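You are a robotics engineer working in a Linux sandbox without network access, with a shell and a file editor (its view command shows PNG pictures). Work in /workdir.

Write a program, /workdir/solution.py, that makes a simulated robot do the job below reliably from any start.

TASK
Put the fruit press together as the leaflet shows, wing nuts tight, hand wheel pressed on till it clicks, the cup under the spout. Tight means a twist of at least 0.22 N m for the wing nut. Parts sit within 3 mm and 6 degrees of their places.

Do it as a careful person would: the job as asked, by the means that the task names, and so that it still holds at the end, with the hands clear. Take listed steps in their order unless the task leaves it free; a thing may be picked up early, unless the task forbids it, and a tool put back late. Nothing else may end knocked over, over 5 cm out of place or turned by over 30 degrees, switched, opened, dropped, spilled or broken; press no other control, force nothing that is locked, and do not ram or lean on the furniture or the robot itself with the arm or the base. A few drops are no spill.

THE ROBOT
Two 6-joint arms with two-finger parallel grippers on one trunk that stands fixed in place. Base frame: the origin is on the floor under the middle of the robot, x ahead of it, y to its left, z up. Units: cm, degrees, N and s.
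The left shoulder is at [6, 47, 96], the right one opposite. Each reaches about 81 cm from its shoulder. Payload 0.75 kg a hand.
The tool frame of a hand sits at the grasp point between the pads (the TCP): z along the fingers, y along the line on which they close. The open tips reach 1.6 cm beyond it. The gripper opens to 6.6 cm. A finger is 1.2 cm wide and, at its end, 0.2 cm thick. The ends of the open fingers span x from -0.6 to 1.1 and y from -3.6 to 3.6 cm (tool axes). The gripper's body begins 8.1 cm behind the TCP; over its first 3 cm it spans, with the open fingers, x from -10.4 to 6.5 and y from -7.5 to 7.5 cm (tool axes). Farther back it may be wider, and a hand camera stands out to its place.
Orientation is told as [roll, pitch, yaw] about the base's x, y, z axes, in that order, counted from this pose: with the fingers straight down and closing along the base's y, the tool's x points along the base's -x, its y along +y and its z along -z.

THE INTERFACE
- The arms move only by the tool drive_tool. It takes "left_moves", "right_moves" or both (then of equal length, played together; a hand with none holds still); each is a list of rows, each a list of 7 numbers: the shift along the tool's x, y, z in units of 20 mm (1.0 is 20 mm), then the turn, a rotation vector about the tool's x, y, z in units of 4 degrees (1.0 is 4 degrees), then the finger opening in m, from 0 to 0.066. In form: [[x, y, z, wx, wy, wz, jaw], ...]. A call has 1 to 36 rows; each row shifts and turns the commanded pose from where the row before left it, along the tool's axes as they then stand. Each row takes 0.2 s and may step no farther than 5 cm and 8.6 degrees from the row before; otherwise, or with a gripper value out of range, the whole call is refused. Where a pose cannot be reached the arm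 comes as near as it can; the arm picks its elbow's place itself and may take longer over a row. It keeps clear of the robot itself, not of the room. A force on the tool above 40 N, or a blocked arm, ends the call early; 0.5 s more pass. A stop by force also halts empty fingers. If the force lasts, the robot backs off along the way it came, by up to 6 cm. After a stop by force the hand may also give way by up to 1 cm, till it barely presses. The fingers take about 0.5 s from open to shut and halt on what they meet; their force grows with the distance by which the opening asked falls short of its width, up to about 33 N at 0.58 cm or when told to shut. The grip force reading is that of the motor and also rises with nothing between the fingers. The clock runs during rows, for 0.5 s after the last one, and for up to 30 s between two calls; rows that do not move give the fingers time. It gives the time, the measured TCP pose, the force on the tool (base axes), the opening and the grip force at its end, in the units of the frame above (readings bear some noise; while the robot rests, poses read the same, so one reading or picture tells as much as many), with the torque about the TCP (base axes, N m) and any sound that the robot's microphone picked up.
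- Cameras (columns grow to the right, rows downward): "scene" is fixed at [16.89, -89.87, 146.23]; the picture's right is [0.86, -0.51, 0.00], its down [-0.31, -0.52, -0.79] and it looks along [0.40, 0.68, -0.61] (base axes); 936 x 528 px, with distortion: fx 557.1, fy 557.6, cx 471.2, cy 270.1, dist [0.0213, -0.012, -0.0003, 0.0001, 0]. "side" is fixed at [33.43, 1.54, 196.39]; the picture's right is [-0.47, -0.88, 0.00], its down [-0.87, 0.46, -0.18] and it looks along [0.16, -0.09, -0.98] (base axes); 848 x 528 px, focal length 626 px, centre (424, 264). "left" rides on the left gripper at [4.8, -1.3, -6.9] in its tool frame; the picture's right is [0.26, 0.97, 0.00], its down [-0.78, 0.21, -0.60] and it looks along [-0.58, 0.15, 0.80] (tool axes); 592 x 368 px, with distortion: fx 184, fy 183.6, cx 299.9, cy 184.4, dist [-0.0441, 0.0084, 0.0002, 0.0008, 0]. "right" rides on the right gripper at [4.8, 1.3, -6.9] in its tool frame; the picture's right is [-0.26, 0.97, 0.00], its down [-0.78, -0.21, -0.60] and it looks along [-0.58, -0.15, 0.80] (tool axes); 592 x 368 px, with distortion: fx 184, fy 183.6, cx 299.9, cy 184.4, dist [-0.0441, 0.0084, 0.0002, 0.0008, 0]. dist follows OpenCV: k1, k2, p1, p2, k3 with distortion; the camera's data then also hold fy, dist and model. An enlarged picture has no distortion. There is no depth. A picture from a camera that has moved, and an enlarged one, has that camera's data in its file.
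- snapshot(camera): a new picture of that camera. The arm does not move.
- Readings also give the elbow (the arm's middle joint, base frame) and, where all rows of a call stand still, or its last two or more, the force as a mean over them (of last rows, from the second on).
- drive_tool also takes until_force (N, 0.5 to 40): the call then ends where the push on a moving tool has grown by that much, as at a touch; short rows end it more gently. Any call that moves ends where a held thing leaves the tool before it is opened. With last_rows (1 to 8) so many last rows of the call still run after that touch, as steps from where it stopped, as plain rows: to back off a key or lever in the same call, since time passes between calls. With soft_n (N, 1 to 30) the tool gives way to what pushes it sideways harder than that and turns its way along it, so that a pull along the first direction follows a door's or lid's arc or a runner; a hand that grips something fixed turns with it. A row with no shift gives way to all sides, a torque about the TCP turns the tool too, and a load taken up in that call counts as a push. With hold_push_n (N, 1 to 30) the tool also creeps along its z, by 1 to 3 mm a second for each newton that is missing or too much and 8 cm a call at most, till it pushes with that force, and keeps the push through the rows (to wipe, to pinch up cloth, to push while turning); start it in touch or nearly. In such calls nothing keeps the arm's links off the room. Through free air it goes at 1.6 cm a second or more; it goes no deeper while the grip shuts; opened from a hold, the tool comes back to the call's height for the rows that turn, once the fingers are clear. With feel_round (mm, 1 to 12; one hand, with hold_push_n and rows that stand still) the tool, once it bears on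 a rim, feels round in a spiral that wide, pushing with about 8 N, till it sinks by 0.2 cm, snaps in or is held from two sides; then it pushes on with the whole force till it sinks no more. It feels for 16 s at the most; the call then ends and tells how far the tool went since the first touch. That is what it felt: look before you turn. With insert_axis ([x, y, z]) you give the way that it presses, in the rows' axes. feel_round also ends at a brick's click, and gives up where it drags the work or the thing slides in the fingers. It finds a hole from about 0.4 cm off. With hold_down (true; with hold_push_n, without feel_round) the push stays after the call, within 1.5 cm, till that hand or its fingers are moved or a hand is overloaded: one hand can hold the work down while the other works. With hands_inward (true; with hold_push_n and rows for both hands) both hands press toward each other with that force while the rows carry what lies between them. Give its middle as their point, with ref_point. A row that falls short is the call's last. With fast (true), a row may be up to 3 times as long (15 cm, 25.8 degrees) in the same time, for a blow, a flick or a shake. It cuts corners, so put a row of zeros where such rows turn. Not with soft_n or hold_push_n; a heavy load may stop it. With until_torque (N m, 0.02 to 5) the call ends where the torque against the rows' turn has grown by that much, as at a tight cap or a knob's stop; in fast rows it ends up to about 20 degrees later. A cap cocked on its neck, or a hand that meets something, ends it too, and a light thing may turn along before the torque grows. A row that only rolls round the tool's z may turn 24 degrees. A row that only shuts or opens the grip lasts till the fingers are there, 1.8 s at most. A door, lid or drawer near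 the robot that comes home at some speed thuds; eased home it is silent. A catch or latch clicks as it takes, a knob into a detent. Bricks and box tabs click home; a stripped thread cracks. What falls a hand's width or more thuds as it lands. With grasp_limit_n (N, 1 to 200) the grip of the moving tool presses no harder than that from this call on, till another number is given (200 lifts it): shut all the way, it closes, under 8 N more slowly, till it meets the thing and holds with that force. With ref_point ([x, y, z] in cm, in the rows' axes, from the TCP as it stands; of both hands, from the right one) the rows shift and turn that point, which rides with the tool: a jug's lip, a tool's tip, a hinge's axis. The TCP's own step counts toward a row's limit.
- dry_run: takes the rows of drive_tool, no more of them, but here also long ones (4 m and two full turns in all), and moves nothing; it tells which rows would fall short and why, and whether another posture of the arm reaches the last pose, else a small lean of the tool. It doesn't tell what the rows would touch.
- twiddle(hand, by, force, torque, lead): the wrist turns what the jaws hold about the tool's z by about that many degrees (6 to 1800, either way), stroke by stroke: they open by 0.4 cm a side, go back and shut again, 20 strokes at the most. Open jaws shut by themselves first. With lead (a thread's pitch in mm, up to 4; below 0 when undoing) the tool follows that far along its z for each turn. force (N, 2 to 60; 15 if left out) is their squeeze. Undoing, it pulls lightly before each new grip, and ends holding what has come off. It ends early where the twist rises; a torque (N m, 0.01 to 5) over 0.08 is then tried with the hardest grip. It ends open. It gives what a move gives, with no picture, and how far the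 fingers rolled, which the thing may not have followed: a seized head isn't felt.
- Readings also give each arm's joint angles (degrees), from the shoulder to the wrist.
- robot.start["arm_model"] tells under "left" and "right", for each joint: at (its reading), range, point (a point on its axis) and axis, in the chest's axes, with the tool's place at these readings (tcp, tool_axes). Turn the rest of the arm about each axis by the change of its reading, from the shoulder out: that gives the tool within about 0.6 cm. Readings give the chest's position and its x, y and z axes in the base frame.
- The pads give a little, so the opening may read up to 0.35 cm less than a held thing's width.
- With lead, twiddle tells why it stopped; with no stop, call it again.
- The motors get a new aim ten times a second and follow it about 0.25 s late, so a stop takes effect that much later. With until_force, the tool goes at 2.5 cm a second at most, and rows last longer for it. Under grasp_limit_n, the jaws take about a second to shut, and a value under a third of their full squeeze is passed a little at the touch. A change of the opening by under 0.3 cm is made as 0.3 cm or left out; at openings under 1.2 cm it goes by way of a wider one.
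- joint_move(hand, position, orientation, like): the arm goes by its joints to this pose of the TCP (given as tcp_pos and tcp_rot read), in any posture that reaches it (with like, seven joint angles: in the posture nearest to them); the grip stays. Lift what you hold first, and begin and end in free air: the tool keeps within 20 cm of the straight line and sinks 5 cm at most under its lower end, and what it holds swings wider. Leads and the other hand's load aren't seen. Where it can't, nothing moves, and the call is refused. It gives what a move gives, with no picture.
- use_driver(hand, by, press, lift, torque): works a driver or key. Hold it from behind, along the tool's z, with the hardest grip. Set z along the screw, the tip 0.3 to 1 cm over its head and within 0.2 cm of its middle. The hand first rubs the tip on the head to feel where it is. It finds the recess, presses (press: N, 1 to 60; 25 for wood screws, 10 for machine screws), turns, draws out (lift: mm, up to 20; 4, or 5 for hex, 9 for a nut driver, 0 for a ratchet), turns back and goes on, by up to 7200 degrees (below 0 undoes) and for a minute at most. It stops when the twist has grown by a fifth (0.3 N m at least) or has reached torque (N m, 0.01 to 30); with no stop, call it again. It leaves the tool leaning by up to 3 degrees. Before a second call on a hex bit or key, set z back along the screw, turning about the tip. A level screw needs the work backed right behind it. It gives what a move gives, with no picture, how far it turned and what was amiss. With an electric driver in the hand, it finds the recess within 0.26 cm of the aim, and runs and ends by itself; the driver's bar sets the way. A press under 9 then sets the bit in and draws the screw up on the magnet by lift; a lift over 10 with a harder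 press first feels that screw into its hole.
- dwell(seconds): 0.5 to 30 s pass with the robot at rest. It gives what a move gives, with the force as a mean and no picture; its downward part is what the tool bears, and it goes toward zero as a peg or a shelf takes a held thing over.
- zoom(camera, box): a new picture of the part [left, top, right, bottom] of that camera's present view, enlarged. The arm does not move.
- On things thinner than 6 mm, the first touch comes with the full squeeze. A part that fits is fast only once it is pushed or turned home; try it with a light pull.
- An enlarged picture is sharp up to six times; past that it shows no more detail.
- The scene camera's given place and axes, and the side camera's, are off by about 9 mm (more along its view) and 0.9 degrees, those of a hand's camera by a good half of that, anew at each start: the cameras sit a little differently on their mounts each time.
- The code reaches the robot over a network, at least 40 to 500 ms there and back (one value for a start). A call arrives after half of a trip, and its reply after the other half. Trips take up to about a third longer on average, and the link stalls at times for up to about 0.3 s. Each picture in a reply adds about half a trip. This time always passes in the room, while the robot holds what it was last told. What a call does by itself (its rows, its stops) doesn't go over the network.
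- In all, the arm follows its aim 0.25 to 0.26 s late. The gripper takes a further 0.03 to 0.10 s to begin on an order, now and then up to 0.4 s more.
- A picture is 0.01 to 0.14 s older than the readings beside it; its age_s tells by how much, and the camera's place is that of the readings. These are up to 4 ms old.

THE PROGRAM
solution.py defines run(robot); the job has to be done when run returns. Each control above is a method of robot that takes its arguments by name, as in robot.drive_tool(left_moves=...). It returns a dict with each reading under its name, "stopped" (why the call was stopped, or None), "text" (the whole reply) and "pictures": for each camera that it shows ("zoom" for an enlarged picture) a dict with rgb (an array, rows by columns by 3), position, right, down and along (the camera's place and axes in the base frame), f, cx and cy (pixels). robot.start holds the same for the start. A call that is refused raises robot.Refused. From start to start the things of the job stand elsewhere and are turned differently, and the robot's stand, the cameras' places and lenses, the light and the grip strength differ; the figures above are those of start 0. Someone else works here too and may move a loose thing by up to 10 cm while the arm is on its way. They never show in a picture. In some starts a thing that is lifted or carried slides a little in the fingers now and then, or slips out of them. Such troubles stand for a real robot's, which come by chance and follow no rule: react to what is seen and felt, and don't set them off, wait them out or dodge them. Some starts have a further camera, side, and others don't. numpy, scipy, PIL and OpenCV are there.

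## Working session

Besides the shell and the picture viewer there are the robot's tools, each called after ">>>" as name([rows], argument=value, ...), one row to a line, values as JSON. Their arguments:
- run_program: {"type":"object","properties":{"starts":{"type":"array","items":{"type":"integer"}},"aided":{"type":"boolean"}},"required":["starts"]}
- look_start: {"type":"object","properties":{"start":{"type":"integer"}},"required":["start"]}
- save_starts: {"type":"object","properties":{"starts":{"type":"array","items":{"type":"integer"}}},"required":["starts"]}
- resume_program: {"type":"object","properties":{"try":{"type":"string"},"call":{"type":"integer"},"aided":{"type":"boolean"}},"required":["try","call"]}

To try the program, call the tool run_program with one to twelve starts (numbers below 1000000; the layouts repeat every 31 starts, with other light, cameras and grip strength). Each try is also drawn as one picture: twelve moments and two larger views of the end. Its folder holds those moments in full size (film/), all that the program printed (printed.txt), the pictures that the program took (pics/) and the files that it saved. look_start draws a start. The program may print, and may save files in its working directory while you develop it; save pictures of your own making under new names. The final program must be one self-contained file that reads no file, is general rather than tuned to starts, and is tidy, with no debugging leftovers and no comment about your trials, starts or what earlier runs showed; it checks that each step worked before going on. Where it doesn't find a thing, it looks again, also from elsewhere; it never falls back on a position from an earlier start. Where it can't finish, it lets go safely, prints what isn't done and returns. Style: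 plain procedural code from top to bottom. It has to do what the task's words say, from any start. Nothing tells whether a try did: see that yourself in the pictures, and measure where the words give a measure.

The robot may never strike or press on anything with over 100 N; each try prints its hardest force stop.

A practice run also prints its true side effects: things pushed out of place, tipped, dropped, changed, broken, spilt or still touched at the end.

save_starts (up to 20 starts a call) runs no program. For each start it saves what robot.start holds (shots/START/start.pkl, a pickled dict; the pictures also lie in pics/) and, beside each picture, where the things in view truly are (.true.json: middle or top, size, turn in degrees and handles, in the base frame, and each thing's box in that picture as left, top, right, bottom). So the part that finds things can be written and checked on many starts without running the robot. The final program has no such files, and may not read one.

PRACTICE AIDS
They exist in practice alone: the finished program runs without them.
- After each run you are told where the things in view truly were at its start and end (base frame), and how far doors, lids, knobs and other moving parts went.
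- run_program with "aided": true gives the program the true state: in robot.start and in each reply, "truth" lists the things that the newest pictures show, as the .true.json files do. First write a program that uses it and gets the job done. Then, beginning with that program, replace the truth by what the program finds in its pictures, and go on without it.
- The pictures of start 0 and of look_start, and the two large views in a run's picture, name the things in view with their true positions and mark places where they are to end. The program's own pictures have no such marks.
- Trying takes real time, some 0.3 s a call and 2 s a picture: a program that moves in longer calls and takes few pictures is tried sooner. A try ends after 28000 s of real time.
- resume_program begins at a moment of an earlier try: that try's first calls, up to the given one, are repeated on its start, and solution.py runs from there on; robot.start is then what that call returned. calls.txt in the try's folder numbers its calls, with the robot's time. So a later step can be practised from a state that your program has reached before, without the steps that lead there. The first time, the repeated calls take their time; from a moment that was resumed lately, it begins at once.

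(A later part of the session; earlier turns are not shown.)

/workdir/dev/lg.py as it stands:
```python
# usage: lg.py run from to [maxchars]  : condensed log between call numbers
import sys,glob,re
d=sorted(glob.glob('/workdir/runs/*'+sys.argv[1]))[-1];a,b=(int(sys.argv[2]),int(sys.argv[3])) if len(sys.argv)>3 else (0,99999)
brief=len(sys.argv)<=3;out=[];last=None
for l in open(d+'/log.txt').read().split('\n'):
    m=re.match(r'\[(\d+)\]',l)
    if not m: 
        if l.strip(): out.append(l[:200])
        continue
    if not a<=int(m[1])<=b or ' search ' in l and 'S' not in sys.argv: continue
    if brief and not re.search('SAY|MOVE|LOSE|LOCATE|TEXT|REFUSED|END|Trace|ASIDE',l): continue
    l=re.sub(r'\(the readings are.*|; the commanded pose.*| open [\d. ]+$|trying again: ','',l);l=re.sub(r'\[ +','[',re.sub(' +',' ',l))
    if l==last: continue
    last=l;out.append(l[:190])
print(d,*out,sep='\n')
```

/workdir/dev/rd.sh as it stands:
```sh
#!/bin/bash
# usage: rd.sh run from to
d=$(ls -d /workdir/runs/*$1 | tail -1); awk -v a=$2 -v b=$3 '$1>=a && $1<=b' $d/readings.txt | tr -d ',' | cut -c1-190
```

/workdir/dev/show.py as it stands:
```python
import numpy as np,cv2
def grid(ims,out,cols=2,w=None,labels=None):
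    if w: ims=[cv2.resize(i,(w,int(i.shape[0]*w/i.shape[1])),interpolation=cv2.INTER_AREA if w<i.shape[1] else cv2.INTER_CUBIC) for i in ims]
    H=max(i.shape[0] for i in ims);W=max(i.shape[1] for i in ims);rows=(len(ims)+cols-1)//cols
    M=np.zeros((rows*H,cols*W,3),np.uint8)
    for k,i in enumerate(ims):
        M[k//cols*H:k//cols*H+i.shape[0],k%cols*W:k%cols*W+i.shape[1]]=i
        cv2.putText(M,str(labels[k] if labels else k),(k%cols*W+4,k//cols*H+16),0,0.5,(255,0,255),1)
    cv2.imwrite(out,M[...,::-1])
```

```bash
cd /workdir/dev; cat src/m_job.py; cat src/d_parts.py
```

```text
# ---------------------------------------------------------------- the job

SETBACKS = 6


def check_table():
    """Loose things that the fixed cameras no longer show in their places count as lost."""
    views = [take_view(camera) for camera in fixed_cameras()]
    for thing in list(world.things):
        if not thing.seated and thing.kind not in (BASE, LEAFLET):
            fits = [found.quality for found in (measure(thing, view) for view in views) if found and found.count > 60]
            if fits and max(fits) < 0.35:
                with suppress(Setback):
                    inspect(thing, SHIFTING)


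def loose(kind):
    return [thing for thing in world.things if thing.kind is kind and not thing.seated]


def tidy_up(kind):
    """Empty the hands and bring the knowledge of the table up to date."""
    for arm in world.arms:
        if arm.held:
            put_aside(arm)
    check_table()
    for thing in list(world.lost):
        if (thing.T[:3, 3].any() or thing.kind is kind and not loose(kind)):
            if locate(thing):
                world.lost.remove(thing)
            else:
                reseat(thing, np.eye(4), STANDING)
    if not loose(kind):
        raise Setback(f'no {kind.name} was found')


def middle_of(thing):
    return apply(place(thing), thing.kind.middle)


def arrivals(kind, target):
    return [thing for thing in loose(kind) if norm(middle_of(thing) - apply(target.homes[0], kind.middle)) < 2.5]


def choose_move(kind, seat_for):
    """The next move toward seating a part of that kind, and whether it ends in the seat."""
    target = seat_for()
    things = arrivals(kind, target) or loose(kind)
    move = rescuing_move(kind)
    move = next_move(things, target) if move is NO_WAY else move
    move = clearing_move(things, seat_for) if move is NO_WAY else move
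    for daring in (0.25, 0.5, 0.75):
        move = next_move(things, target, daring) if move is NO_WAY else move
    if move is NO_WAY:
        raise Setback(f'no arm can bring the {kind.name} to its place')
    return move, move.put.spot is target


def sits_well(thing, target):
    """Whether the thing is seen at home in its seat. A first look that speaks against it is checked from close by."""
    kind, expected = thing.kind, place(thing)
    for closely in (False, True):
        inspect(thing, 2.5 * SETTLING, closely)
        home = place(target.anchor) @ inverse(target.origin) @ target.homes[0]
        off, tilt = middle_of(thing) - apply(home, kind.middle), abs(wrap(lean(place(thing)), 180))
        if norm(off[:2]) < {CUP: 0.2, STAVE: 0.55}.get(kind, 0.35) and abs(off[2]) < 0.3 and tilt < (8 if kind is STAVE else 5):
            return True
        if not closely:
            reseat(thing, expected, 2 * SETTLING)
    return False


def stand_up(stave, target):
    """Push the top of a leaning stave over its foot, so that it drops into the pocket."""
    for _ in range(2):
        home = place(target.anchor) @ inverse(target.origin) @ target.homes[0]
        top = max(apply(place(stave), [Z * 0.9, Z * (STAVE_LENGTH - 0.9)]), key=lambda point: point[2])
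        shift = (home[:3, 3] - top) * [1, 1, 0]
        move = shoving_move(stave, top, shift) if norm(shift) > 0.5 else NO_WAY
        if move is NO_WAY:
            break
        shove(move)
        reseat(stave, min(home @ np.array(STAVE.alike), key=lambda T: norm(gap(T, place(stave)))), SETTLING)
        if sits_well(stave, target):
            return True
    return False


def install(kind, *which):
    """Bring a part of that kind to its seat and see that it sits there."""
    setbacks = 0
    for _ in range(16):
        try:
            target = kind.seat(*which)
            for thing in arrivals(kind, target):
                if not thing.hand:
                    thing.seated = sits_well(thing, target) or kind is STAVE and stand_up(thing, target)
                    if thing.seated:
                        return thing
                    print(f'trying again: the {kind.name} sits askew')
            tidy_up(kind)
            move, last = choose_move(kind, lambda: kind.seat(*which))
            carry(move, last)
            if not last:
                inspect(move.thing, 2.5 * SETTLING)
        except Setback as setback:
            print(f'trying again: {setback}')
            setbacks += 1
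            if setbacks > SETBACKS:
                break
    raise Setback(f'the {kind.name} could not be put in its place')


def fasten(side):
    nut = None
    for _ in range(SETBACKS):
        nut = nut if nut and nut.seated else install(NUT, side)
        try:
            return tighten(nut_arm(side), nut, side)
        except Setback as setback:
            print(f'trying again: {setback}')
    raise Setback('a wing nut could not be tightened')


def fill_pockets():
    for k in pocket_order():
        install(STAVE, k)


STRAINER.seat, STAVE.seat, HOOP.seat, SLEEVE.seat = strainer_seat, pocket_seat, hoop_seat, sleeve_seat
YOKE.seat, NUT.seat, WHEEL.seat, CUP.seat = yoke_seat, nut_seat, wheel_seat, cup_seat
STEPS = [('the strainer', install, STRAINER), ('the staves', fill_pockets), ('the hoop', install, HOOP),
         ('the left sleeve', install, SLEEVE, 1), ('the right sleeve', install, SLEEVE, -1), ('the yoke', install, YOKE),
         ('the left wing nut', fasten, 1), ('the right wing nut', fasten, -1), ('the hand wheel', install, WHEEL), ('the cup', install, CUP)]


def run(robot):
    set_up(robot)
    done = 0
    try:
        survey()
        for _, step, *details in STEPS:
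            step(*details)
            done += 1
    except Setback as setback:
        print(f'giving up: {setback}; not done: ' + ', '.join(step[0] for step in STEPS[done:]))
    for arm in world.arms:
        with suppress(Setback):
            if arm.held:
                put_aside(arm)
        with suppress(Setback):
            park(arm)


# ---------------------------------------------------------------- the press and its parts

TABLE = 74.0
TRAY_FLOOR, POCKET_TOP, POCKET_RADIUS = 5.53, 7.45, 5.525
POST_Y, POST_TOP, COLUMN_TOP = 9.8, 20.12, 11.79
PAD_X, PAD_TOP = -12.19, 0.23
HOOP_HOME, YOKE_HOME = 13.45, 15.58
STAVE_LENGTH, SLEEVE_LENGTH, BEAM_LOW, BEAM_TOP, PIN_FOOT, PIN_TOP = 9.0, 6.0, 2.21, 3.54, 9.3, 10.6
RACK_FLOOR, RACK_DEPTH = 0.8, 1.73
RACK_SLOTS = [at(5.2 * k, 0, RACK_FLOOR) for k in range(-2, 3)]
SIDEWAYS = pose(turns(0, 90))


def base_solids():
    solids = [drum(8.48, 5.28, TRAY_FLOOR, marked=False), drum(8.48, 5.28, 6.79, bore=8.07), circle(8.07, TRAY_FLOOR),
              drum(3.48, 0, PAD_TOP, PAD_X), box(PAD_X + 3.3, 0, -0.87, 0.87, 0, PAD_TOP),
              box(-11.16, -8.2, -1.05, 1.05, 5.28, TRAY_FLOOR)]
    for k in range(10):
        solids += [box(r, r + 0.29, -0.85, 0.85, TRAY_FLOOR, POCKET_TOP, at(yaw=18 + 36 * k)) for r in (4.61, 6.15)]
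        solids += [prism([(5.4, -0.22), (6.28, -0.5), (6.28, 0.5), (5.4, 0.22)], TRAY_FLOOR, 7.4, at(yaw=36 * k))]
    for side in (1, -1):
        y = side * POST_Y
        solids += [drum(0.4, COLUMN_TOP, POST_TOP, 0, y), drum(1.29, 6.6, COLUMN_TOP, 0, y, r_top=1.09),
                   box(-1.3, 1.3, y - 1.3, y + 1.3, 0.6, 6.6), box(-4.29, 4.29, y - 1.56, y + 1.56, 0, 0.6),
                   box(-11.16, -8.2, side * 1.05, side * 1.48, 5.28, 6.66)]
    return solids


def part(name, solids, colour, spots, rests=(np.eye(4),), swing=180, weight=0.3):
    """spots show the part's colour and the halo beside them does not; rests are its ways to lie."""
    m = model(*solids, name=name, colour=colour, spots=np.array(spots, float), rests=rests, swing=swing, weight=weight)
    halo = np.vstack([m.spots + apply(at(yaw=a), X * r) for r in (1, 1.7, 2.6, 3.5) for a in range(0, 360, 30)])
    halo = halo[np.abs(distance(m, halo) - 1.1) < 0.4]
    m.halo = halo[np.random.default_rng(0).permutation(len(halo))[:16]]
    return m


def ring(r, z, n=8):
    return [(r * np.cos(a), r * np.sin(a), z) for a in (np.arange(n) + 0.5) * 2 * np.pi / n]


def rack_solids():
    return [box(-12.76, 12.76, -3.38, 3.38, 0, 0.75)] + [box(-12.76, 12.76, y, y + 0.84, 0.75, 2.53) for y in (0.63, -1.47)]


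def stave_solid(place=np.eye(4)):
    return box(-1.35, 1.35, -0.47, 0.47, 0, STAVE_LENGTH, place)


WING = [(0.8, 0.0), (1.72, 0.85), (1.75, 2.07), (1.32, 2.22), (0.62, 1.1)]
FLAT, PRONE = at(0, 0.9, 0.84) @ SIDEWAYS, at(0, 0.9, 1.26) @ pose(turns(0, 118.6))
BASE = part('base', base_solids(), 'green', ring(7.5, 6, 6) + [(0, 0, 5.5), (-10.5, 0, 6), (PAD_X - 2, 0, 0)] +
            [(x, side * POST_Y, z) for side in (1, -1) for x, z in ((-3, 0), (3, 0), (0, 10))], swing=30)
LEAFLET = part('leaflet', [prism([(0, 0.7), (18, 0), (15, 26.6)], -21, 21, SIDEWAYS, marked=False),
                           line((0, -21, 0.7), (0, 21, 0.7)), line((15, -21, 26.6), (15, 21, 26.6)),
                           line((0, -21, 0.7), (15, -21, 26.6)), line((0, 21, 0.7), (15, 21, 26.6))],
               'pale', [(15 * s, y, 0.7 + 26 * s) for s in (0.03, 0.3, 0.6) for y in (-20, -10, 0, 10, 20)], swing=20)
RACK = part('rack', rack_solids(), 'slate', [(x, y, 0.7) for x in (-11, -4, 4, 11) for y in (-2.4, 2.4)])
FULL_RACK = part('rack', rack_solids() + [stave_solid(slot) for slot in RACK_SLOTS], 'slate', RACK.spots)
STAVE = part('stave', [stave_solid()], 'oak', [(0, 0, z) for z in (3, 4.5, 6, 7.5, 8.5)],
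             (np.eye(4), at(0, 4.5, 0.5) @ SIDEWAYS, at(-4.5, 0, 1.4) @ pose(turns(1, 90))))
STRAINER = part('strainer', [drum(4.41, 0, 0.2), drum(0.79, 0.2, 3.0)], 'pale', ring(4, 0.2) + ring(2, 0.2, 4), weight=1.2)
HOOP = part('hoop', [drum(6.6, 0, 1.5, bore=4.76)], 'pale', ring(5.7, 1.5, 12), weight=1.1)
SLEEVE = part('sleeve', [drum(1.0, 0, SLEEVE_LENGTH, bore=0.44)], 'pale', ring(0.72, SLEEVE_LENGTH, 6),
              (np.eye(4), at(0, 3, 1) @ SIDEWAYS))
YOKE = part('yoke', [box(-11.37, 11.37, -1.29, 1.29, BEAM_LOW, BEAM_TOP), drum(1.59, 2.18, 4.15), drum(4.47, 0, 0.5),
                     drum(0.63, 0.5, 8.92), drum(0.9, 8.92, PIN_FOOT), drum(0.47, PIN_FOOT, PIN_TOP),
                     circle(0.46, BEAM_TOP, POST_Y), circle(0.46, BEAM_TOP, -POST_Y)],
            'red', [(x, 0, 3) for x in (-10.8, -8, -5.5, -3, 3, 5.5, 8, 10.8)], weight=4.7)
NUT = part('nut', [drum(0.84, 0, 1.1, bore=0.48)] + [prism(WING, -0.23, 0.23, at(yaw=a) @ SIDEWAYS) for a in (0, 180)],
           'brass', [(x, 0, z) for x, z in ((-1.4, 1.5), (-1, 0.8), (0, 0.5), (1, 0.8), (1.4, 1.5))],
           (FLAT, FLAT @ at(yaw=20), FLAT @ at(yaw=-20), PRONE, np.eye(4), at(z=2.22) @ pose(turns(0, 180))))
WHEEL = part('wheel', [drum(4.43, 0.51, 1.07, bore=3.87, marked=False), circle(4.15, 0.79, flank=0.46), circle(4.15, 0.79, flank=-0.46),
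                       drum(1.3, 0, 2.43), circle(1.3, 1.36)] + [box(1.2, 3.9, -0.34, 0.34, 0.61, 1.0, at(yaw=90 * k)) for k in range(4)],
             'red', ring(4.15, 0.8, 12) + [(0, 0, 2)], weight=1.7)
CUP = part('cup', [drum(2.6, 0, 3.74, bore=2.51, marked=False), drum(2.74, 3.74, 3.88, bore=2.51), drum(2.6, 0, 0.1, marked=False),
                   circle(2.6, 0), circle(2.51, 0.1)] + [line((0, 0, 0), (0, 0, 3.74), (r, r)) for r in (2.6, -2.6)],
           'enamel', ring(1.2, 3, 6), (np.eye(4), at(0, 1.9, 2.65) @ SIDEWAYS))
BUILT = model(drum(6.6, TRAY_FLOOR, 15), box(-1.3, 1.3, -11.4, 11.4, COLUMN_TOP, POST_TOP), drum(1.5, POST_TOP, YOKE_HOME + PIN_TOP))
ELBOW_ROOM = model(drum(11, 0, 1))

# ---------------------------------------------------------------- the robot's own shape


def finger(side, opening):
    def section(x0, x1, y0, y1, z):
        return [(x, side * (opening / 2 + y), z) for x, y in ((x0, y0), (x1, y0), (x1, y1), (x0, y1))]

    tip, knee = section(-0.11, 0.85, -0.03, 0.18, 1.59), section(-1.98, 2.0, 0.47, 2.32, -3.8)
    root, foot = section(-2.6, 3.0, 0.5, 2.9, -4.9), section(-2.0, 2.5, 0.5, 3.0, -7.8)
    return [loft(tip, knee, marked=False), loft(knee, root, marked=False), loft(root, foot, marked=False),
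            line(tip[0], tip[1]), line(tip[0], knee[0]), line(tip[2], knee[2])]


@lru_cache(maxsize=None)
def fingers(opening):
    return model(*finger(1, opening), *finger(-1, opening))


PALM = model(*[box(*size, marked=False) for size in (
    (-2, 2, -7.7, 7.7, -10.4, -7.8), (-3.7, 3.6, -3, 3, -10.6, -8.1), (-2.7, 2.7, -2.9, 2.9, -22, -10.5))])
MOUNT = model(box(-12.2, -6, -2.3, 2.3, -14.8, -9.6, marked=False), box(-6, -3, -2, 2, -14.5, -11.5, marked=False))
LENS = model(box(3, 6.6, -2.5, 2.5, -9.6, -7.2, marked=False))
FORE = model(drum(3.5, 0, FOREARM + 1, marked=False), drum(5.5, -2, 15, marked=False))
HOUSING = model(drum(5.5, 19, 28, marked=False))
UPPER = model(drum(5.5, 0, UPPER_ARM + 2, marked=False))
TRUNK = model(box(-20, 19, -62, 62, 60, 84, marked=False), box(-8, 8, -6, 6, 84, 170, marked=False))
TABLE_TOP = model(box(-25, 47, -68, 68, -5, 0, marked=False))
WALL = model(box(-70, 60, 69, 80, -10, 80, marked=False))
```

```bash
cd /workdir/dev; python lg.py 052_start140
```

```text
/workdir/runs/052_start140
[46] MOVE strainer left 42 cost 1.3 [39.37 48.35] direct idx 29
[81] MOVE stave right 33w cost 2.4 [38.27 -13.8 ] direct idx 1
[120] MOVE stave right 33^ cost 8.2 [39.64 -18.82] direct idx 10
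[174] LOSE stave [55.29 -3.12 80.46]
[174] SAY the stave is not where it was put
[194] LOCATE stave True [46.6 -11.66 74. ]
[194] MOVE stave right 33^ cost 8.2 [41. -23.83] direct idx 10
[237] TEXT drive_tool None heard: thud
[257] LOSE stave [55.17 -3.05 80.7 ]
[257] SAY the stave is not where it was put
[283] LOCATE stave True [38.7 -8.1 74.5]
[283] MOVE stave right 33^ cost 8.2 [42.37 -28.85] direct idx 10
[398] SAY the stave did not go in
[398] PUT ASIDE
[431] LOSE stave [38.56 -8.13 74.5 ]
[434] LOCATE stave True [39. -11.27 74.5 ]
[434] MOVE stave right 33^ cost 8.3 [41.93 -29.06] direct idx 10
[566] TEXT drive_tool None right hand out of reach, approached as far as the arm can: row 8 (row 8: the arm can't take that pose from this posture; short by 1.5 cm and 4.0 degrees)
[566] SAY the arm met something on its way
[584] LOSE stave [55.53 -3.25 80.64]
[584] SAY the stave is not where it was put
[610] LOCATE stave True [47.66 2.46 74. ]
[610] MOVE stave right 33^ cost 8.4 [43.74 -33.87] direct idx 10
[731] TEXT drive_tool stopped in row 8 (right hand): the force on the tool passed its limit at 40 N 
[731] SAY the arm met something on its way
[748] LOSE stave [53.97 -3.47 80.11]
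[748] SAY the stave is not where it was put
[748] SAY giving up: the stave could not be put in its place; not done: the staves, the hoop, the left sleeve, the right sleeve, the yoke, the left wing nut, the right wing nut, the hand whe
[750] END real 2960 cpu 279
```

```bash
cd /workdir/dev; python lg.py 052_start140 120 200; ./rd.sh 052_start140 140 175; cat full.py | head -80
```

```text
/workdir/runs/052_start140
[120] MOVE stave right 33^ cost 8.2 [39.64 -18.82] direct idx 10
[131] held 0.87 [-0.08 -0.18 -0.1 0.35 -0.18 0.26]
[138] seat look True right doubt [-0.28 0.42 0. ] err[0.02 -0.2 -0.05] tilt 9/9
[143] seat look True right doubt [-0.22 0.32 -0.02] err[-0.06 -0.14 -0.01] tilt 8/8
[146] seat look True left doubt [-0.03 0. 0.02] err[-0.04 -0.01 -0.07] tilt 8/9
[151] peck True [-0.1 -0.01 -0.8 ]
[152] lower True [-0.16 -0.06 -0.3 ] [6.9, 3.7, 6.6]
[159] misfit left stave 182 q0.16 s0.7 [-0. 0.01 0.01 0.06 0.02 0.03]
[159] misfit side stave 71 q0.17 s0.4 [-0. 0.01 -0. -0.03 -0.03 0. ]
[159] misfit left stave 182 q0.09 s1.2 [0. 0.02 -0.15 0.01 -0.04 -0.02]
[159] misfit side stave 77 q0.32 s0.3 [-0. -0. 0. -0. -0.02 0.13]
[162] misfit right stave 134 q0.33 s0.6 [0. 0.01 -0.07 -0.01 -0.02 -0.14]
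[162] inspect stave [5.35 1.53 7.06] lean 3.3 err[-0.2 -0.47 1.45] tilt 0/3
[168] misfit right stave 139 q0.40 s1.1 [-0.04 -0.1 0.09 -0.02 -0.15 -0.05]
[168] misfit left stave 178 q0.23 s2.3 [0.1 0.3 -0.31 -0.75 0.25 0.21]
[168] misfit side stave 187 q0.28 s1.7 [-0.04 -0.13 0.16 0.88 -0.29 -0.18]
[168] misfit right stave 127 q0.41 s1.7 [0.07 0.24 -0.26 -0.99 0.2 0.11]
[168] misfit left stave 178 q0.10 s0.4 [-0.02 -0.07 0.08 0.12 -0.04 -0.03]
[168] misfit side stave 170 q0.18 s0.5 [0.01 0.04 -0.06 -0.38 0.11 0.01]
[174] misfit right stave 124 q0.34 s2.1 [0.08 0.23 -0.25 -0.94 0.23 0.14]
[174] misfit left stave 126 q0.17 s1.3 [0.08 0.25 -0.24 -0.18 0.04 0.21]
[174] misfit side stave 167 q0.16 s0.7 [0.03 0.08 -0.1 -0.3 0.07 0.04]
[174] misfit right stave 128 q0.39 s3.2 [0.09 0.27 -0.34 -2.01 0.44 0.14]
[174] misfit left stave 122 q0.22 s2.4 [0.2 0.61 -0.6 -0.35 -0.02 0.54]
[174] misfit side stave 162 q0.16 s1.6 [0. 0. -0.06 -0.98 0.2 -0.02]
[174] LOSE stave [55.29 -3.12 80.46]
[174] SAY the stave is not where it was put
[181] misfit right stave 51 q0.53 s1.6 [0.7 -2.23 -0. -0. -0. -0.29]
[187] misfit side stave 141 q0.03 s0.3 [-0.01 -0.01 0. -0. -0. 0.01]
[194] LOCATE stave True [46.6 -11.66 74. ]
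[194] MOVE stave right 33^ cost 8.2 [41. -23.83] direct idx 10
140 308.7 run_up<settle<thread_in<deliver<carry<install r [54.46 -3.81 89.49] [12.5 33.3 -63.7] F [5.4 3.4 1.2] [-0.04 0.14 0.0] 0.87 
141 311.2 run_up<settle<thread_in<deliver<carry<install r [54.46 -4.07 90.05] [12.4 33.4 -63.5] F [3.6 2.5 1.8] [-0.09 0.09 0.0] 0.87 
142 312.2 rest<take_aim<thread_in<deliver<carry<install r [54.49 -4.14 90.6] [12.5 33.1 -63.3] F [-8.0 -5.3 -2.6] [0.09 -0.04 0.02] 0.87 
144 316.6 sweep<travel<watch<take_aim<thread_in<deliver l [40.23 -0.56 105.27] [-23.7 -6.7 42.6] F [-5.9 9.1 -3.9] [-0.03 -0.05 -0.1] 3.57 
145 317.6 rest<watch<take_aim<thread_in<deliver<carry l [40.2 -0.6 105.44] [-23.8 -6.5 42.6] F [-4.4 6.4 -3.3] [0.04 -0.11 -0.01] 3.57 
147 320.5 run_up<settle<thread_in<deliver<carry<install r [54.48 -4.14 90.28] [12.3 33.4 -64.1] F [0.5 0.1 2.3] [-0.08 0.08 0.02] 0.87 
148 323.2 run_up<settle<thread_in<deliver<carry<install r [54.46 -4.18 89.43] [11.3 33.2 -64.7] F [4.8 2.8 0.6] [-0.09 0.06 0.02] 0.87 
149 325.7 run_up<settle<thread_in<deliver<carry<install r [54.42 -4.17 90.02] [12.1 33.4 -64.2] F [2.5 3.0 2.2] [-0.11 0.06 -0.01] 0.87 
150 328.1 run_up<settle<thread_in<deliver<carry<install r [54.41 -4.27 89.81] [11.9 33.6 -64.3] F [4.1 3.4 0.9] [-0.1 0.04 -0.01] 0.87 
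151 330.6 run_up<peck<thread_in<deliver<carry r [54.52 -4.19 89.14] [12.2 33.2 -64.0] F [2.6 2.6 1.7] [-0.08 0.06 0.0] 0.87 
152 331.7 glide<lower<thread_in<deliver<carry r [54.59 -4.19 88.64] [12.3 33.6 -64.2] F [6.9 3.7 6.6] [-0.13 0.12 0.14] 0.87 
153 332.7 rest<let_go<deliver<carry<install r [54.57 -4.26 88.69] [12.1 33.4 -64.3] F [-3.3 -1.5 -2.9] [0.21 -0.17 0.08] 0.87 
154 334.2 let_go<deliver<carry<install<fill_pockets r [54.56 -4.26 88.73] [12.1 33.4 -64.3] F [4.3 2.0 -1.7] [0.03 0.0 0.01] 2.37 
155 336.9 glide<run_back<let_go<deliver<carry<install r [54.71 -6.89 92.64] [12.0 33.4 -64.4] F [11.0 7.8 -0.6] [-0.02 -0.01 -0.09] 2.37 
156 338.0 rest<run_back<let_go<deliver<carry<install r [54.64 -6.96 92.94] [11.9 33.2 -64.0] F [-6.8 -4.7 -2.6] [0.06 -0.06 0.05] 2.37 
160 341.5 sweep<travel<watch<inspect<sits_well r [52.38 -9.76 98.12] [22.6 15.4 -41.1] F [9.9 6.4 1.0] [0.09 -0.01 -0.08] 2.37 
161 342.6 rest<watch<inspect<sits_well<install r [52.46 -9.79 98.45] [22.8 15.0 -40.9] F [-7.2 -5.0 -1.9] [0.07 -0.07 0.01] 2.37 
163 344.7 sweep<travel<watch<inspect<sits_well r [52.3 -9.78 98.21] [22.6 15.4 -41.1] F [9.4 6.5 2.1] [-0.05 0.06 0.02] 2.37 
164 345.8 rest<watch<inspect<sits_well<install r [52.33 -9.83 98.17] [22.5 15.2 -41.1] F [-5.1 -3.2 -1.8] [0.07 -0.01 0.03] 2.37 
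169 352.3 sweep<travel<watch<inspect<sits_well l [56.07 9.16 93.15] [-52.5 11.6 -3.0] F [2.5 -1.1 1.9] [0.07 0.08 -0.03] 3.57 
170 353.3 rest<watch<inspect<sits_well<install l [55.99 9.2 93.06] [-52.5 11.7 -3.2] F [-5.5 2.5 -2.3] [-0.06 -0.02 0.03] 3.57 
# dev runner: the whole job with logs and checkpoints
import harness
from harness import *
from show import grid
def wrap_(name,before=None,after=None):
    f=G[name]
    def w(*a,**k):
        if before: before(*a,**k)
        r=f(*a,**k)
        if after: after(r,*a,**k)
        return r
    G[name]=w
def shots(p,r=3,cams=None,th=()):
    ims=[]
    for c in cams or world.cameras:
        if sees(c,ball(p,1.5))>0.1:
            v=take_view(c,ball(p,r));ims.append(draw(v,th) if th else v.rgb)
    if ims: grid(ims,f'shot_{DEV.n}.jpg',cols=2,w=700)
def truth_of(thing):
    c=apply(place(thing),thing.kind.middle)
    L=[t for t in DEV.truth or [] if thing.kind.name in t['name'] and 'centre' in t]
    if not L: return ''
    t=min(L,key=lambda t:norm(np.array(t['centre'])-c));return f"truth{np.array(t['centre'])} est{c}"
def say(*a): log('SAY',*a);print(*a)
G['print']=say
wrap_('choose_move',after=lambda r,*a:(lambda m,last:log(f'MOVE {m.thing.kind.name} {m.arm.name} {gname(m.grip)} cost {m.cost:.1f}',place(m.thing)[:2,3],'direct' if last else f'relay {m.put.spot.places[0][:2,3]}','idx',m.put.index,'open',m.take.opening,m.put.opening))(*r))
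wrap_('hold',before=lambda arm,thing,grip:log('  held',arm.opening,gap(inverse(grip),inverse(tool_pose(arm))@place(thing))))
wrap_('peck',after=lambda r,m,*a:log('  peck',r,miss_of(m)))
wrap_('lower',after=lambda r,m:log('  lower',r,miss_of(m),DEV.reply[m.arm.name+'_ft_force']))
wrap_('inspect',after=lambda r,t,*p:log('  inspect',t.kind.name,(inverse(place(world.base))@place(t))[:3,3],f'lean {lean(place(t)):.1f}',err_of(t)))
def err_of(thing):
    B=place(world.base);N=at(*(np.round(B[:2,3]/5)*5),74);c=apply(N@inverse(B)@place(thing),thing.kind.middle)
    L=[t for t in DEV.truth or [] if thing.kind.name in t['name'] and 'centre' in t]
    if not L: return ''
    t=min(L,key=lambda t:norm(np.array(t['centre'])-c));return f"err{c-t['centre']} tilt {t.get('tilt')}/{abs(wrap(lean(place(thing)),180)):.0f}"
wrap_('look_at_seat',after=lambda r,m,c:log('  seat look',r,*[v.camera.name for v in DEV.rec],'doubt',widest_doubt(m),err_of(m.thing)))
import io
DEV.rec=[]
_tv=G['take_view']
def tv_(camera,points=None):
    v=_tv(camera,points);DEV.rec.append(v);return v
G['take_view']=tv_
def slim(v): return Record(camera=v.camera.name,lens=v.lens,stance=v.stance,png=cv2.imencode('.png',v.rgb,[16,1])[1])
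def recorded(name):
    f=G[name]
    def w(*a,**k):
        b=io.BytesIO();P_(b).dump(({k:v for k,v in vars(world).items()},[x for x in a if not(isinstance(x,list) and x and hasattr(x[0],'image'))]));n=DEV.n;DEV.rec=[]
        given=[v for x in a if isinstance(x,list) and x and hasattr(x[0],'image') for v in x]
        r=f(*a,**k)
        if DEV.rec and cfg.get('REC',True) and (name=='look' or DEV.step>1):
            os.makedirs('rec',exist_ok=True)
            st=[fr.name for fr in traceback.extract_stack() if fr.name not in('w','<lambda>')][-5:]
            with open(f'rec/{n}_{name}.pkl','wb') as o: P_(o).dump(dict(state=b.getvalue(),views=[slim(v) for v in DEV.rec],given=[slim(v) for v in given],truth=DEV.truth,stack=st,result=r,after=(world.x,np.diag(world.P).copy())))
        return r
    G[name]=w
recorded('look');recorded('find')
class Slim(P_):
    pass
wrap_('turn_nut',after=lambda r,t,v:log('  nut pose',place(t)[:3,3],f'lean {lean(place(t)):.0f} roll {np.degrees(np.arcsin(place(t)[2,0])):.0f} yaw {heading(place(t)[:3,0]):.0f}'))
wrap_('start_thread',after=lambda r,*a:log('  thread',r))
wrap_('press_home',after=lambda r,*a:log('  click',r))
wrap_('lose',before=lambda t:log('  LOSE',t.kind.name,place(t)[:3,3]))
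wrap_('locate',after=lambda r,t:log('  LOCATE',t.kind.name,r,place(t)[:3,3]))
wrap_('put_aside',before=lambda a:log('  PUT ASIDE'))
wrap_('swing',after=lambda r,arm,side,az,h,jaw,**k:DEV.swings.append(f'{az:.0f}:{r:.2f}' + (f'/{arm.opening:.2f}' if not jaw else 'o')))
DEV.swings=[]
def once(name):
    """finished top-level calls are remembered so that a resumed run skips them"""
    f=G[name]
    def w(*a,**k):
        if DEV.inside: return f(*a,**k)
        DEV.step+=1
        if DEV.step<=len(DEV.done): return DEV.done[DEV.step-1]
        if DEV.step>DEV.stop: raise Stop
        DEV.inside=True
        try: r=f(*a,**k)
        finally:
            DEV.inside=False
            if DEV.swings: log('  swings',' '.join(DEV.swings));DEV.swings.clear()
        DEV.done.append(r)
```

```bash
cd /workdir/dev; cat src/i_motion.py; cat rv.py
```

```text
# ---------------------------------------------------------------- moving the arms
# The joints are soft: a command has to lead its joint by the sag and, the way it moves, by the friction.

def call(control, **arguments):
    try:
        reply = getattr(world.robot, control)(**arguments)
    except world.robot.Refused:
        raise Setback('the robot refused a move')
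    if 'out of reach' in reply['text']:
        reply['stopped'] = 'out of reach'
    for arm in world.arms:
        q = read_joints(arm, reply)
        loosen(arm, np.abs(q - arm.q))
        arm.q, arm.opening = q, reply[arm.name + '_finger_gap']
    return reply


def bracing(arm, q, force, lever=np.zeros(3)):
    """How far the commands have to lead the joints for the tool to give that force at that lever from the TCP."""
    return np.degrees(np.degrees(force @ about(jacobian(arm, q), lever)[:3]) / 100 / STIFFNESS)


def sag_and_friction(arm, q):
    T = forward(arm, q)
    r = norm((T[:3, 3] - 14 * T[:3, 2] - arm.shoulder)[:2])
    load = bracing(arm, q, Z * arm.held.kind.weight) if arm.held else 0
    return np.array([0, -0.024 * r, -0.7, 0, -0.15, 0]) + load, np.array([0.25, 0.0145 * r, 0.45, 0.3, 0.35, 0.3])


def follow_up(arm, aim, reply):
    """Note the new command. After a stop the robot has set its own, which is known only roughly."""
    if np.abs(aim - arm.q).max() > 90:
        aim = backward(arm, forward(arm, aim), arm.q)
    arm.aim, arm.astray = (arm.q, True) if reply['stopped'] else (aim, arm.astray)
    thing = arm.held
    if thing and (arm.opening < 0.08 < arm.width - 0.3 or 'left the tool' in reply['text'] and arm.opening < 0.08):
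        lose(thing)
        raise Setback(f'the {thing.kind.name} slipped out of the fingers')
    if thing and abs(arm.opening - arm.width) > 0.45:
        arm.width = arm.opening
        raise Setback(f'the {thing.kind.name} has turned in the fingers')


def swing_to(arm, aim):
    """Go by the joints; this also makes the command known exactly."""
    T = forward(arm, aim)
    angles = Rotation.from_matrix(T[:3, :3] @ FINGERS_DOWN).as_euler('xyz', degrees=True)
    reply = call('joint_move', hand=arm.name, position=T[:3, 3].tolist(), orientation=angles.tolist(),
                 like=np.insert(aim * arm.mirror, 2, 0).tolist())
    arm.astray = False
    follow_up(arm, aim, reply)


def stepped(arm, a, b):
    """Commands that lead from a to b, at most a row apart."""
    step = gap(forward(arm, a), forward(arm, b))
    if norm(step[:3]) < 4.8 and norm(step[3:]) < 8.3 and np.abs(b - a).max() < 30:
        return [b]
    return stepped(arm, a, (a + b) / 2) + stepped(arm, (a + b) / 2, b)


def drive(arm, aims, may_stop=False, **options):
    """Send the command through these postures, a row for each, or more rows where the way is long."""
    path = [arm.aim]
    for aim in np.clip(aims, *END_STOPS):
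        path += stepped(arm, path[-1], aim)
    for some in np.array_split(path[1:], 1 + (len(path) - 2) // 36):
        poses = forward(arm, np.vstack([arm.aim, some]))
        rows = [[*step[:3, 3] / 2, *rotvec(step[:3, :3]) / 4, arm.jaw / 100] for step in inverse(poses[:-1]) @ poses[1:]]
        reply = call('drive_tool', **{arm.name + '_moves': np.array(rows).tolist()}, **options)
        follow_up(arm, some[-1], reply)
        if reply['stopped'] and not may_stop:
            raise Bump('the arm met something on its way')
        if reply['stopped']:
            break
    return reply


def aims_for(arm, postures):
    """The commands that bring the joints through these true postures."""
    last = true_joints(arm)
    unseen, aims = last - arm.q - arm.bias, []
    lead = arm.aim - arm.q - arm.bias - sag_and_friction(arm, arm.q)[0]
    for q in postures:
        sag, friction = sag_and_friction(arm, q)
        lead = np.clip(lead + 4 * (q - last), -friction, friction)
        aims.append(q - unseen + sag + lead)
        last = q
    return np.array(aims)


def run_up(arm, goal, way):
    """Draw back along way and come to the goal afresh, so that every joint's friction acts the same each time."""
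    q = joints_for(arm, goal, true_joints(arm))
    back = joints_for(arm, shifted(goal, way), q) - q
    back = np.where(back < 0, -1, 1) * np.maximum(np.abs(back), 0.2)
    sag, friction = sag_and_friction(arm, q)
    aim, lead = q - true_joints(arm) + arm.q + sag + arm.bias, -np.sign(back) * friction
    drive(arm, [aim + back * share - lead for share in (0.7, 1, 1)] + [aim + back * share + lead for share in np.linspace(1, 0, 6)])


def correction(arm, miss, point):
    """The turn of the joints that makes up for a miss of that point of the hand."""
    J = about(jacobian(arm, arm.q), point - tool_pose(arm)[:3, 3]) * np.array([[5], [5], [5], [1], [1], [1]])
    return np.linalg.solve(J.T @ J + 0.05 * np.eye(6), J.T @ (miss * [5, 5, 5, 1, 1, 1]))


def learn(arm, miss, point):
    bias = arm.bias + correction(arm, miss, point)
    arm.bias = bias * 3.5 / max(np.abs(bias).max(), 3.5)


def rest(arm):
    return drive(arm, [arm.q + sag_and_friction(arm, arm.q)[0] + arm.bias] * 2)


def postures_to(arm, goals, pace):
    """Postures along straight lines through the tool poses, at most pace apart."""
    q, T, postures = true_joints(arm), tool_pose(arm), []
    for goal in goals:
        step = gap(T, goal)
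        n = 1 + int(max(norm(step[:3]) / pace, norm(step[3:]) / 4))
        for k in range(n):
            q = joints_for(arm, nudged(T, step * (k + 1) / n), q)
            postures.append(q)
        T = goal
    if np.abs(np.diff([true_joints(arm)] + postures, axis=0)).max() > 100:
        raise Setback('the wrist would have to turn over')
    return postures


def glide(arm, *goals, pace=0.5):
    drive(arm, aims_for(arm, postures_to(arm, goals, pace)))


def set_jaws(arm, opening, **options):
    arm.jaw = opening
    drive(arm, [arm.q + sag_and_friction(arm, arm.q)[0] + arm.bias] * 3, **options)


def shut(arm, force=200):
    """Close the jaws while the arm keeps its command, and any push that goes with it."""
    arm.jaw = 0
    return drive(arm, [arm.aim] * 5, True, grasp_limit_n=force)


def easing(n):
    """Shares of a way for n rows that begin and end slowly."""
    shares = np.cumsum(np.minimum(np.minimum(np.arange(n), np.arange(n)[::-1]) * 0.4 + 0.3, 1))
    return shares / shares[-1]


def sweep(arm, stops):
    """Go through the postures by the joints, easing into and out of each. One row leaps over the straight wrist."""
    postures = [true_joints(arm)]
    for stop in stops:
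        path = joint_path(postures[-1], stop, 60)
        steps = np.array([gap(A, B) for A, B in zip(forward(arm, path[:-1]), forward(arm, path[1:]))])
        length = np.r_[0, np.cumsum(np.max([norm(steps[:, :3]) / 4.2, norm(steps[:, 3:]) / 7.2, np.abs(np.diff(path, axis=0)).max(1) / 12], 0))]
        postures.extend(np.array([np.interp(easing(int(length[-1]) + 3) * length[-1], length, angles) for angles in path.T]).T)
    arm.bias, aims = np.zeros(6), [arm.aim]
    for aim in aims_for(arm, postures[1:]):
        leap = np.copysign(LEAP, aim[4])
        bends = [-leap, leap] * int(aims[-1][4] * leap < 0) + [max(aim[4], leap, key=abs)]
        aims += [np.r_[aim[:4], bend, aim[5]] for bend in bends]
    drive(arm, aims[1:])


def travel(arm, goal):
    """Take the arm out into the open, and on to the open air next to the goal."""
    for _ in range(3):
        others = hindrances(arm)
        start = open_air(arm, true_joints(arm), others)
        stops = route(arm, start, open_air(arm, goal, others), others)
        if np.abs(start - true_joints(arm)).max() > 0.01:
            glide(arm, tool_at(arm, start), pace=0.8)
        if arm.astray:
            with suppress(Setback):
                swing_to(arm, np.clip(arm.q + sag_and_friction(arm, arm.q)[0], LOWEST, HIGHEST))
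        if stops:
            sweep(arm, stops)
        if not stops or np.abs(true_joints(arm) - stops[-1]).max() < 20:
            return
    raise Setback('the arm took another posture')


def other_arm(arm):
    return world.arms[arm is world.arms[0]]


def parked(arm):
    return np.abs(arm.q - PARK).max() < 5


def park(arm):
    if not parked(arm):
        travel(arm, PARK + world.x[arm.error])
# recorded looks: load_rec(path) restores the world before the look; usage: rv.py run from to [cols w] -> pics/tmp.jpg
from harness import *
from show import grid
import io
DEV.log=open('/dev/null','w');DEV.bad=False
def recs(run,a=0,b=99999,kind='*'):
    d=sorted(glob.glob('/workdir/runs/*'+run))[-1]
    return sorted([f for f in glob.glob(d+f'/rec/*_{kind}.pkl') if a<=int(os.path.basename(f).split('_')[0])<=b],key=lambda f:int(os.path.basename(f).split('_')[0]))
def unslim(s):
    cam=next(c for c in world.cameras if c.name==s.camera);rgb=cv2.imdecode(s.png,1)
    v=G['_mv'](cam,dict(rgb=rgb,f=1,cx=0,cy=0));v.lens,v.stance,v.rgb,v.things,v.n=s.lens,s.stance,rgb,[],0;return v
def load_rec(f,views=True):
    r=Record(**U_(open(f,'rb')).load());w,r.args=U_(io.BytesIO(r.state)).load();vars(world).update(w);r.n=int(os.path.basename(f).split('_')[0]);r.name=f.split('/')[-3][9:]+':'+str(r.n)
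    if views: r.views=[unslim(s) for s in r.views]
    return r
def dots(im,v,things,col):
    for t in things:
        P,D=visible_marks(t,v.camera,v.lens,v.stance,500)
        for u in project(v.lens,apply(inverse(place(v.camera,v.stance)),P)): cv2.circle(im,(int(u[0]*16),int(u[1]*16)),14,col,-1,cv2.LINE_AA,4)
if __name__=='__main__':
    ims=[];lab=[]
    for f in recs(sys.argv[1],int(sys.argv[2]),int(sys.argv[3])):
        r=load_rec(f);x0=world.x
        for v in r.views:
            if os.environ.get('K') and v.camera.name not in os.environ['K'].split(','): continue
            im=v.rgb.copy();th=[r.args[0]] if r.args[0].kind else []
            if not os.environ.get('RAW') and f.endswith('look.pkl'):
                world.x=x0;dots(im,v,th,(255,0,255));world.x=r.after[0];dots(im,v,th,(0,255,0))
            ims.append(im);lab.append(f'{r.n} {v.camera.name} {r.stack[-2]} {r.result}')
    grid(ims[:12],'/workdir/pics/tmp.jpg',cols=int(sys.argv[4]) if len(sys.argv)>4 else 3,w=int(sys.argv[5]) if len(sys.argv)>5 else 500,labels=lab[:12])
```

```bash
cd /workdir/dev; RAW=1 python rv.py 052_start140 140 175 4 420
```

```text
(no output)
```

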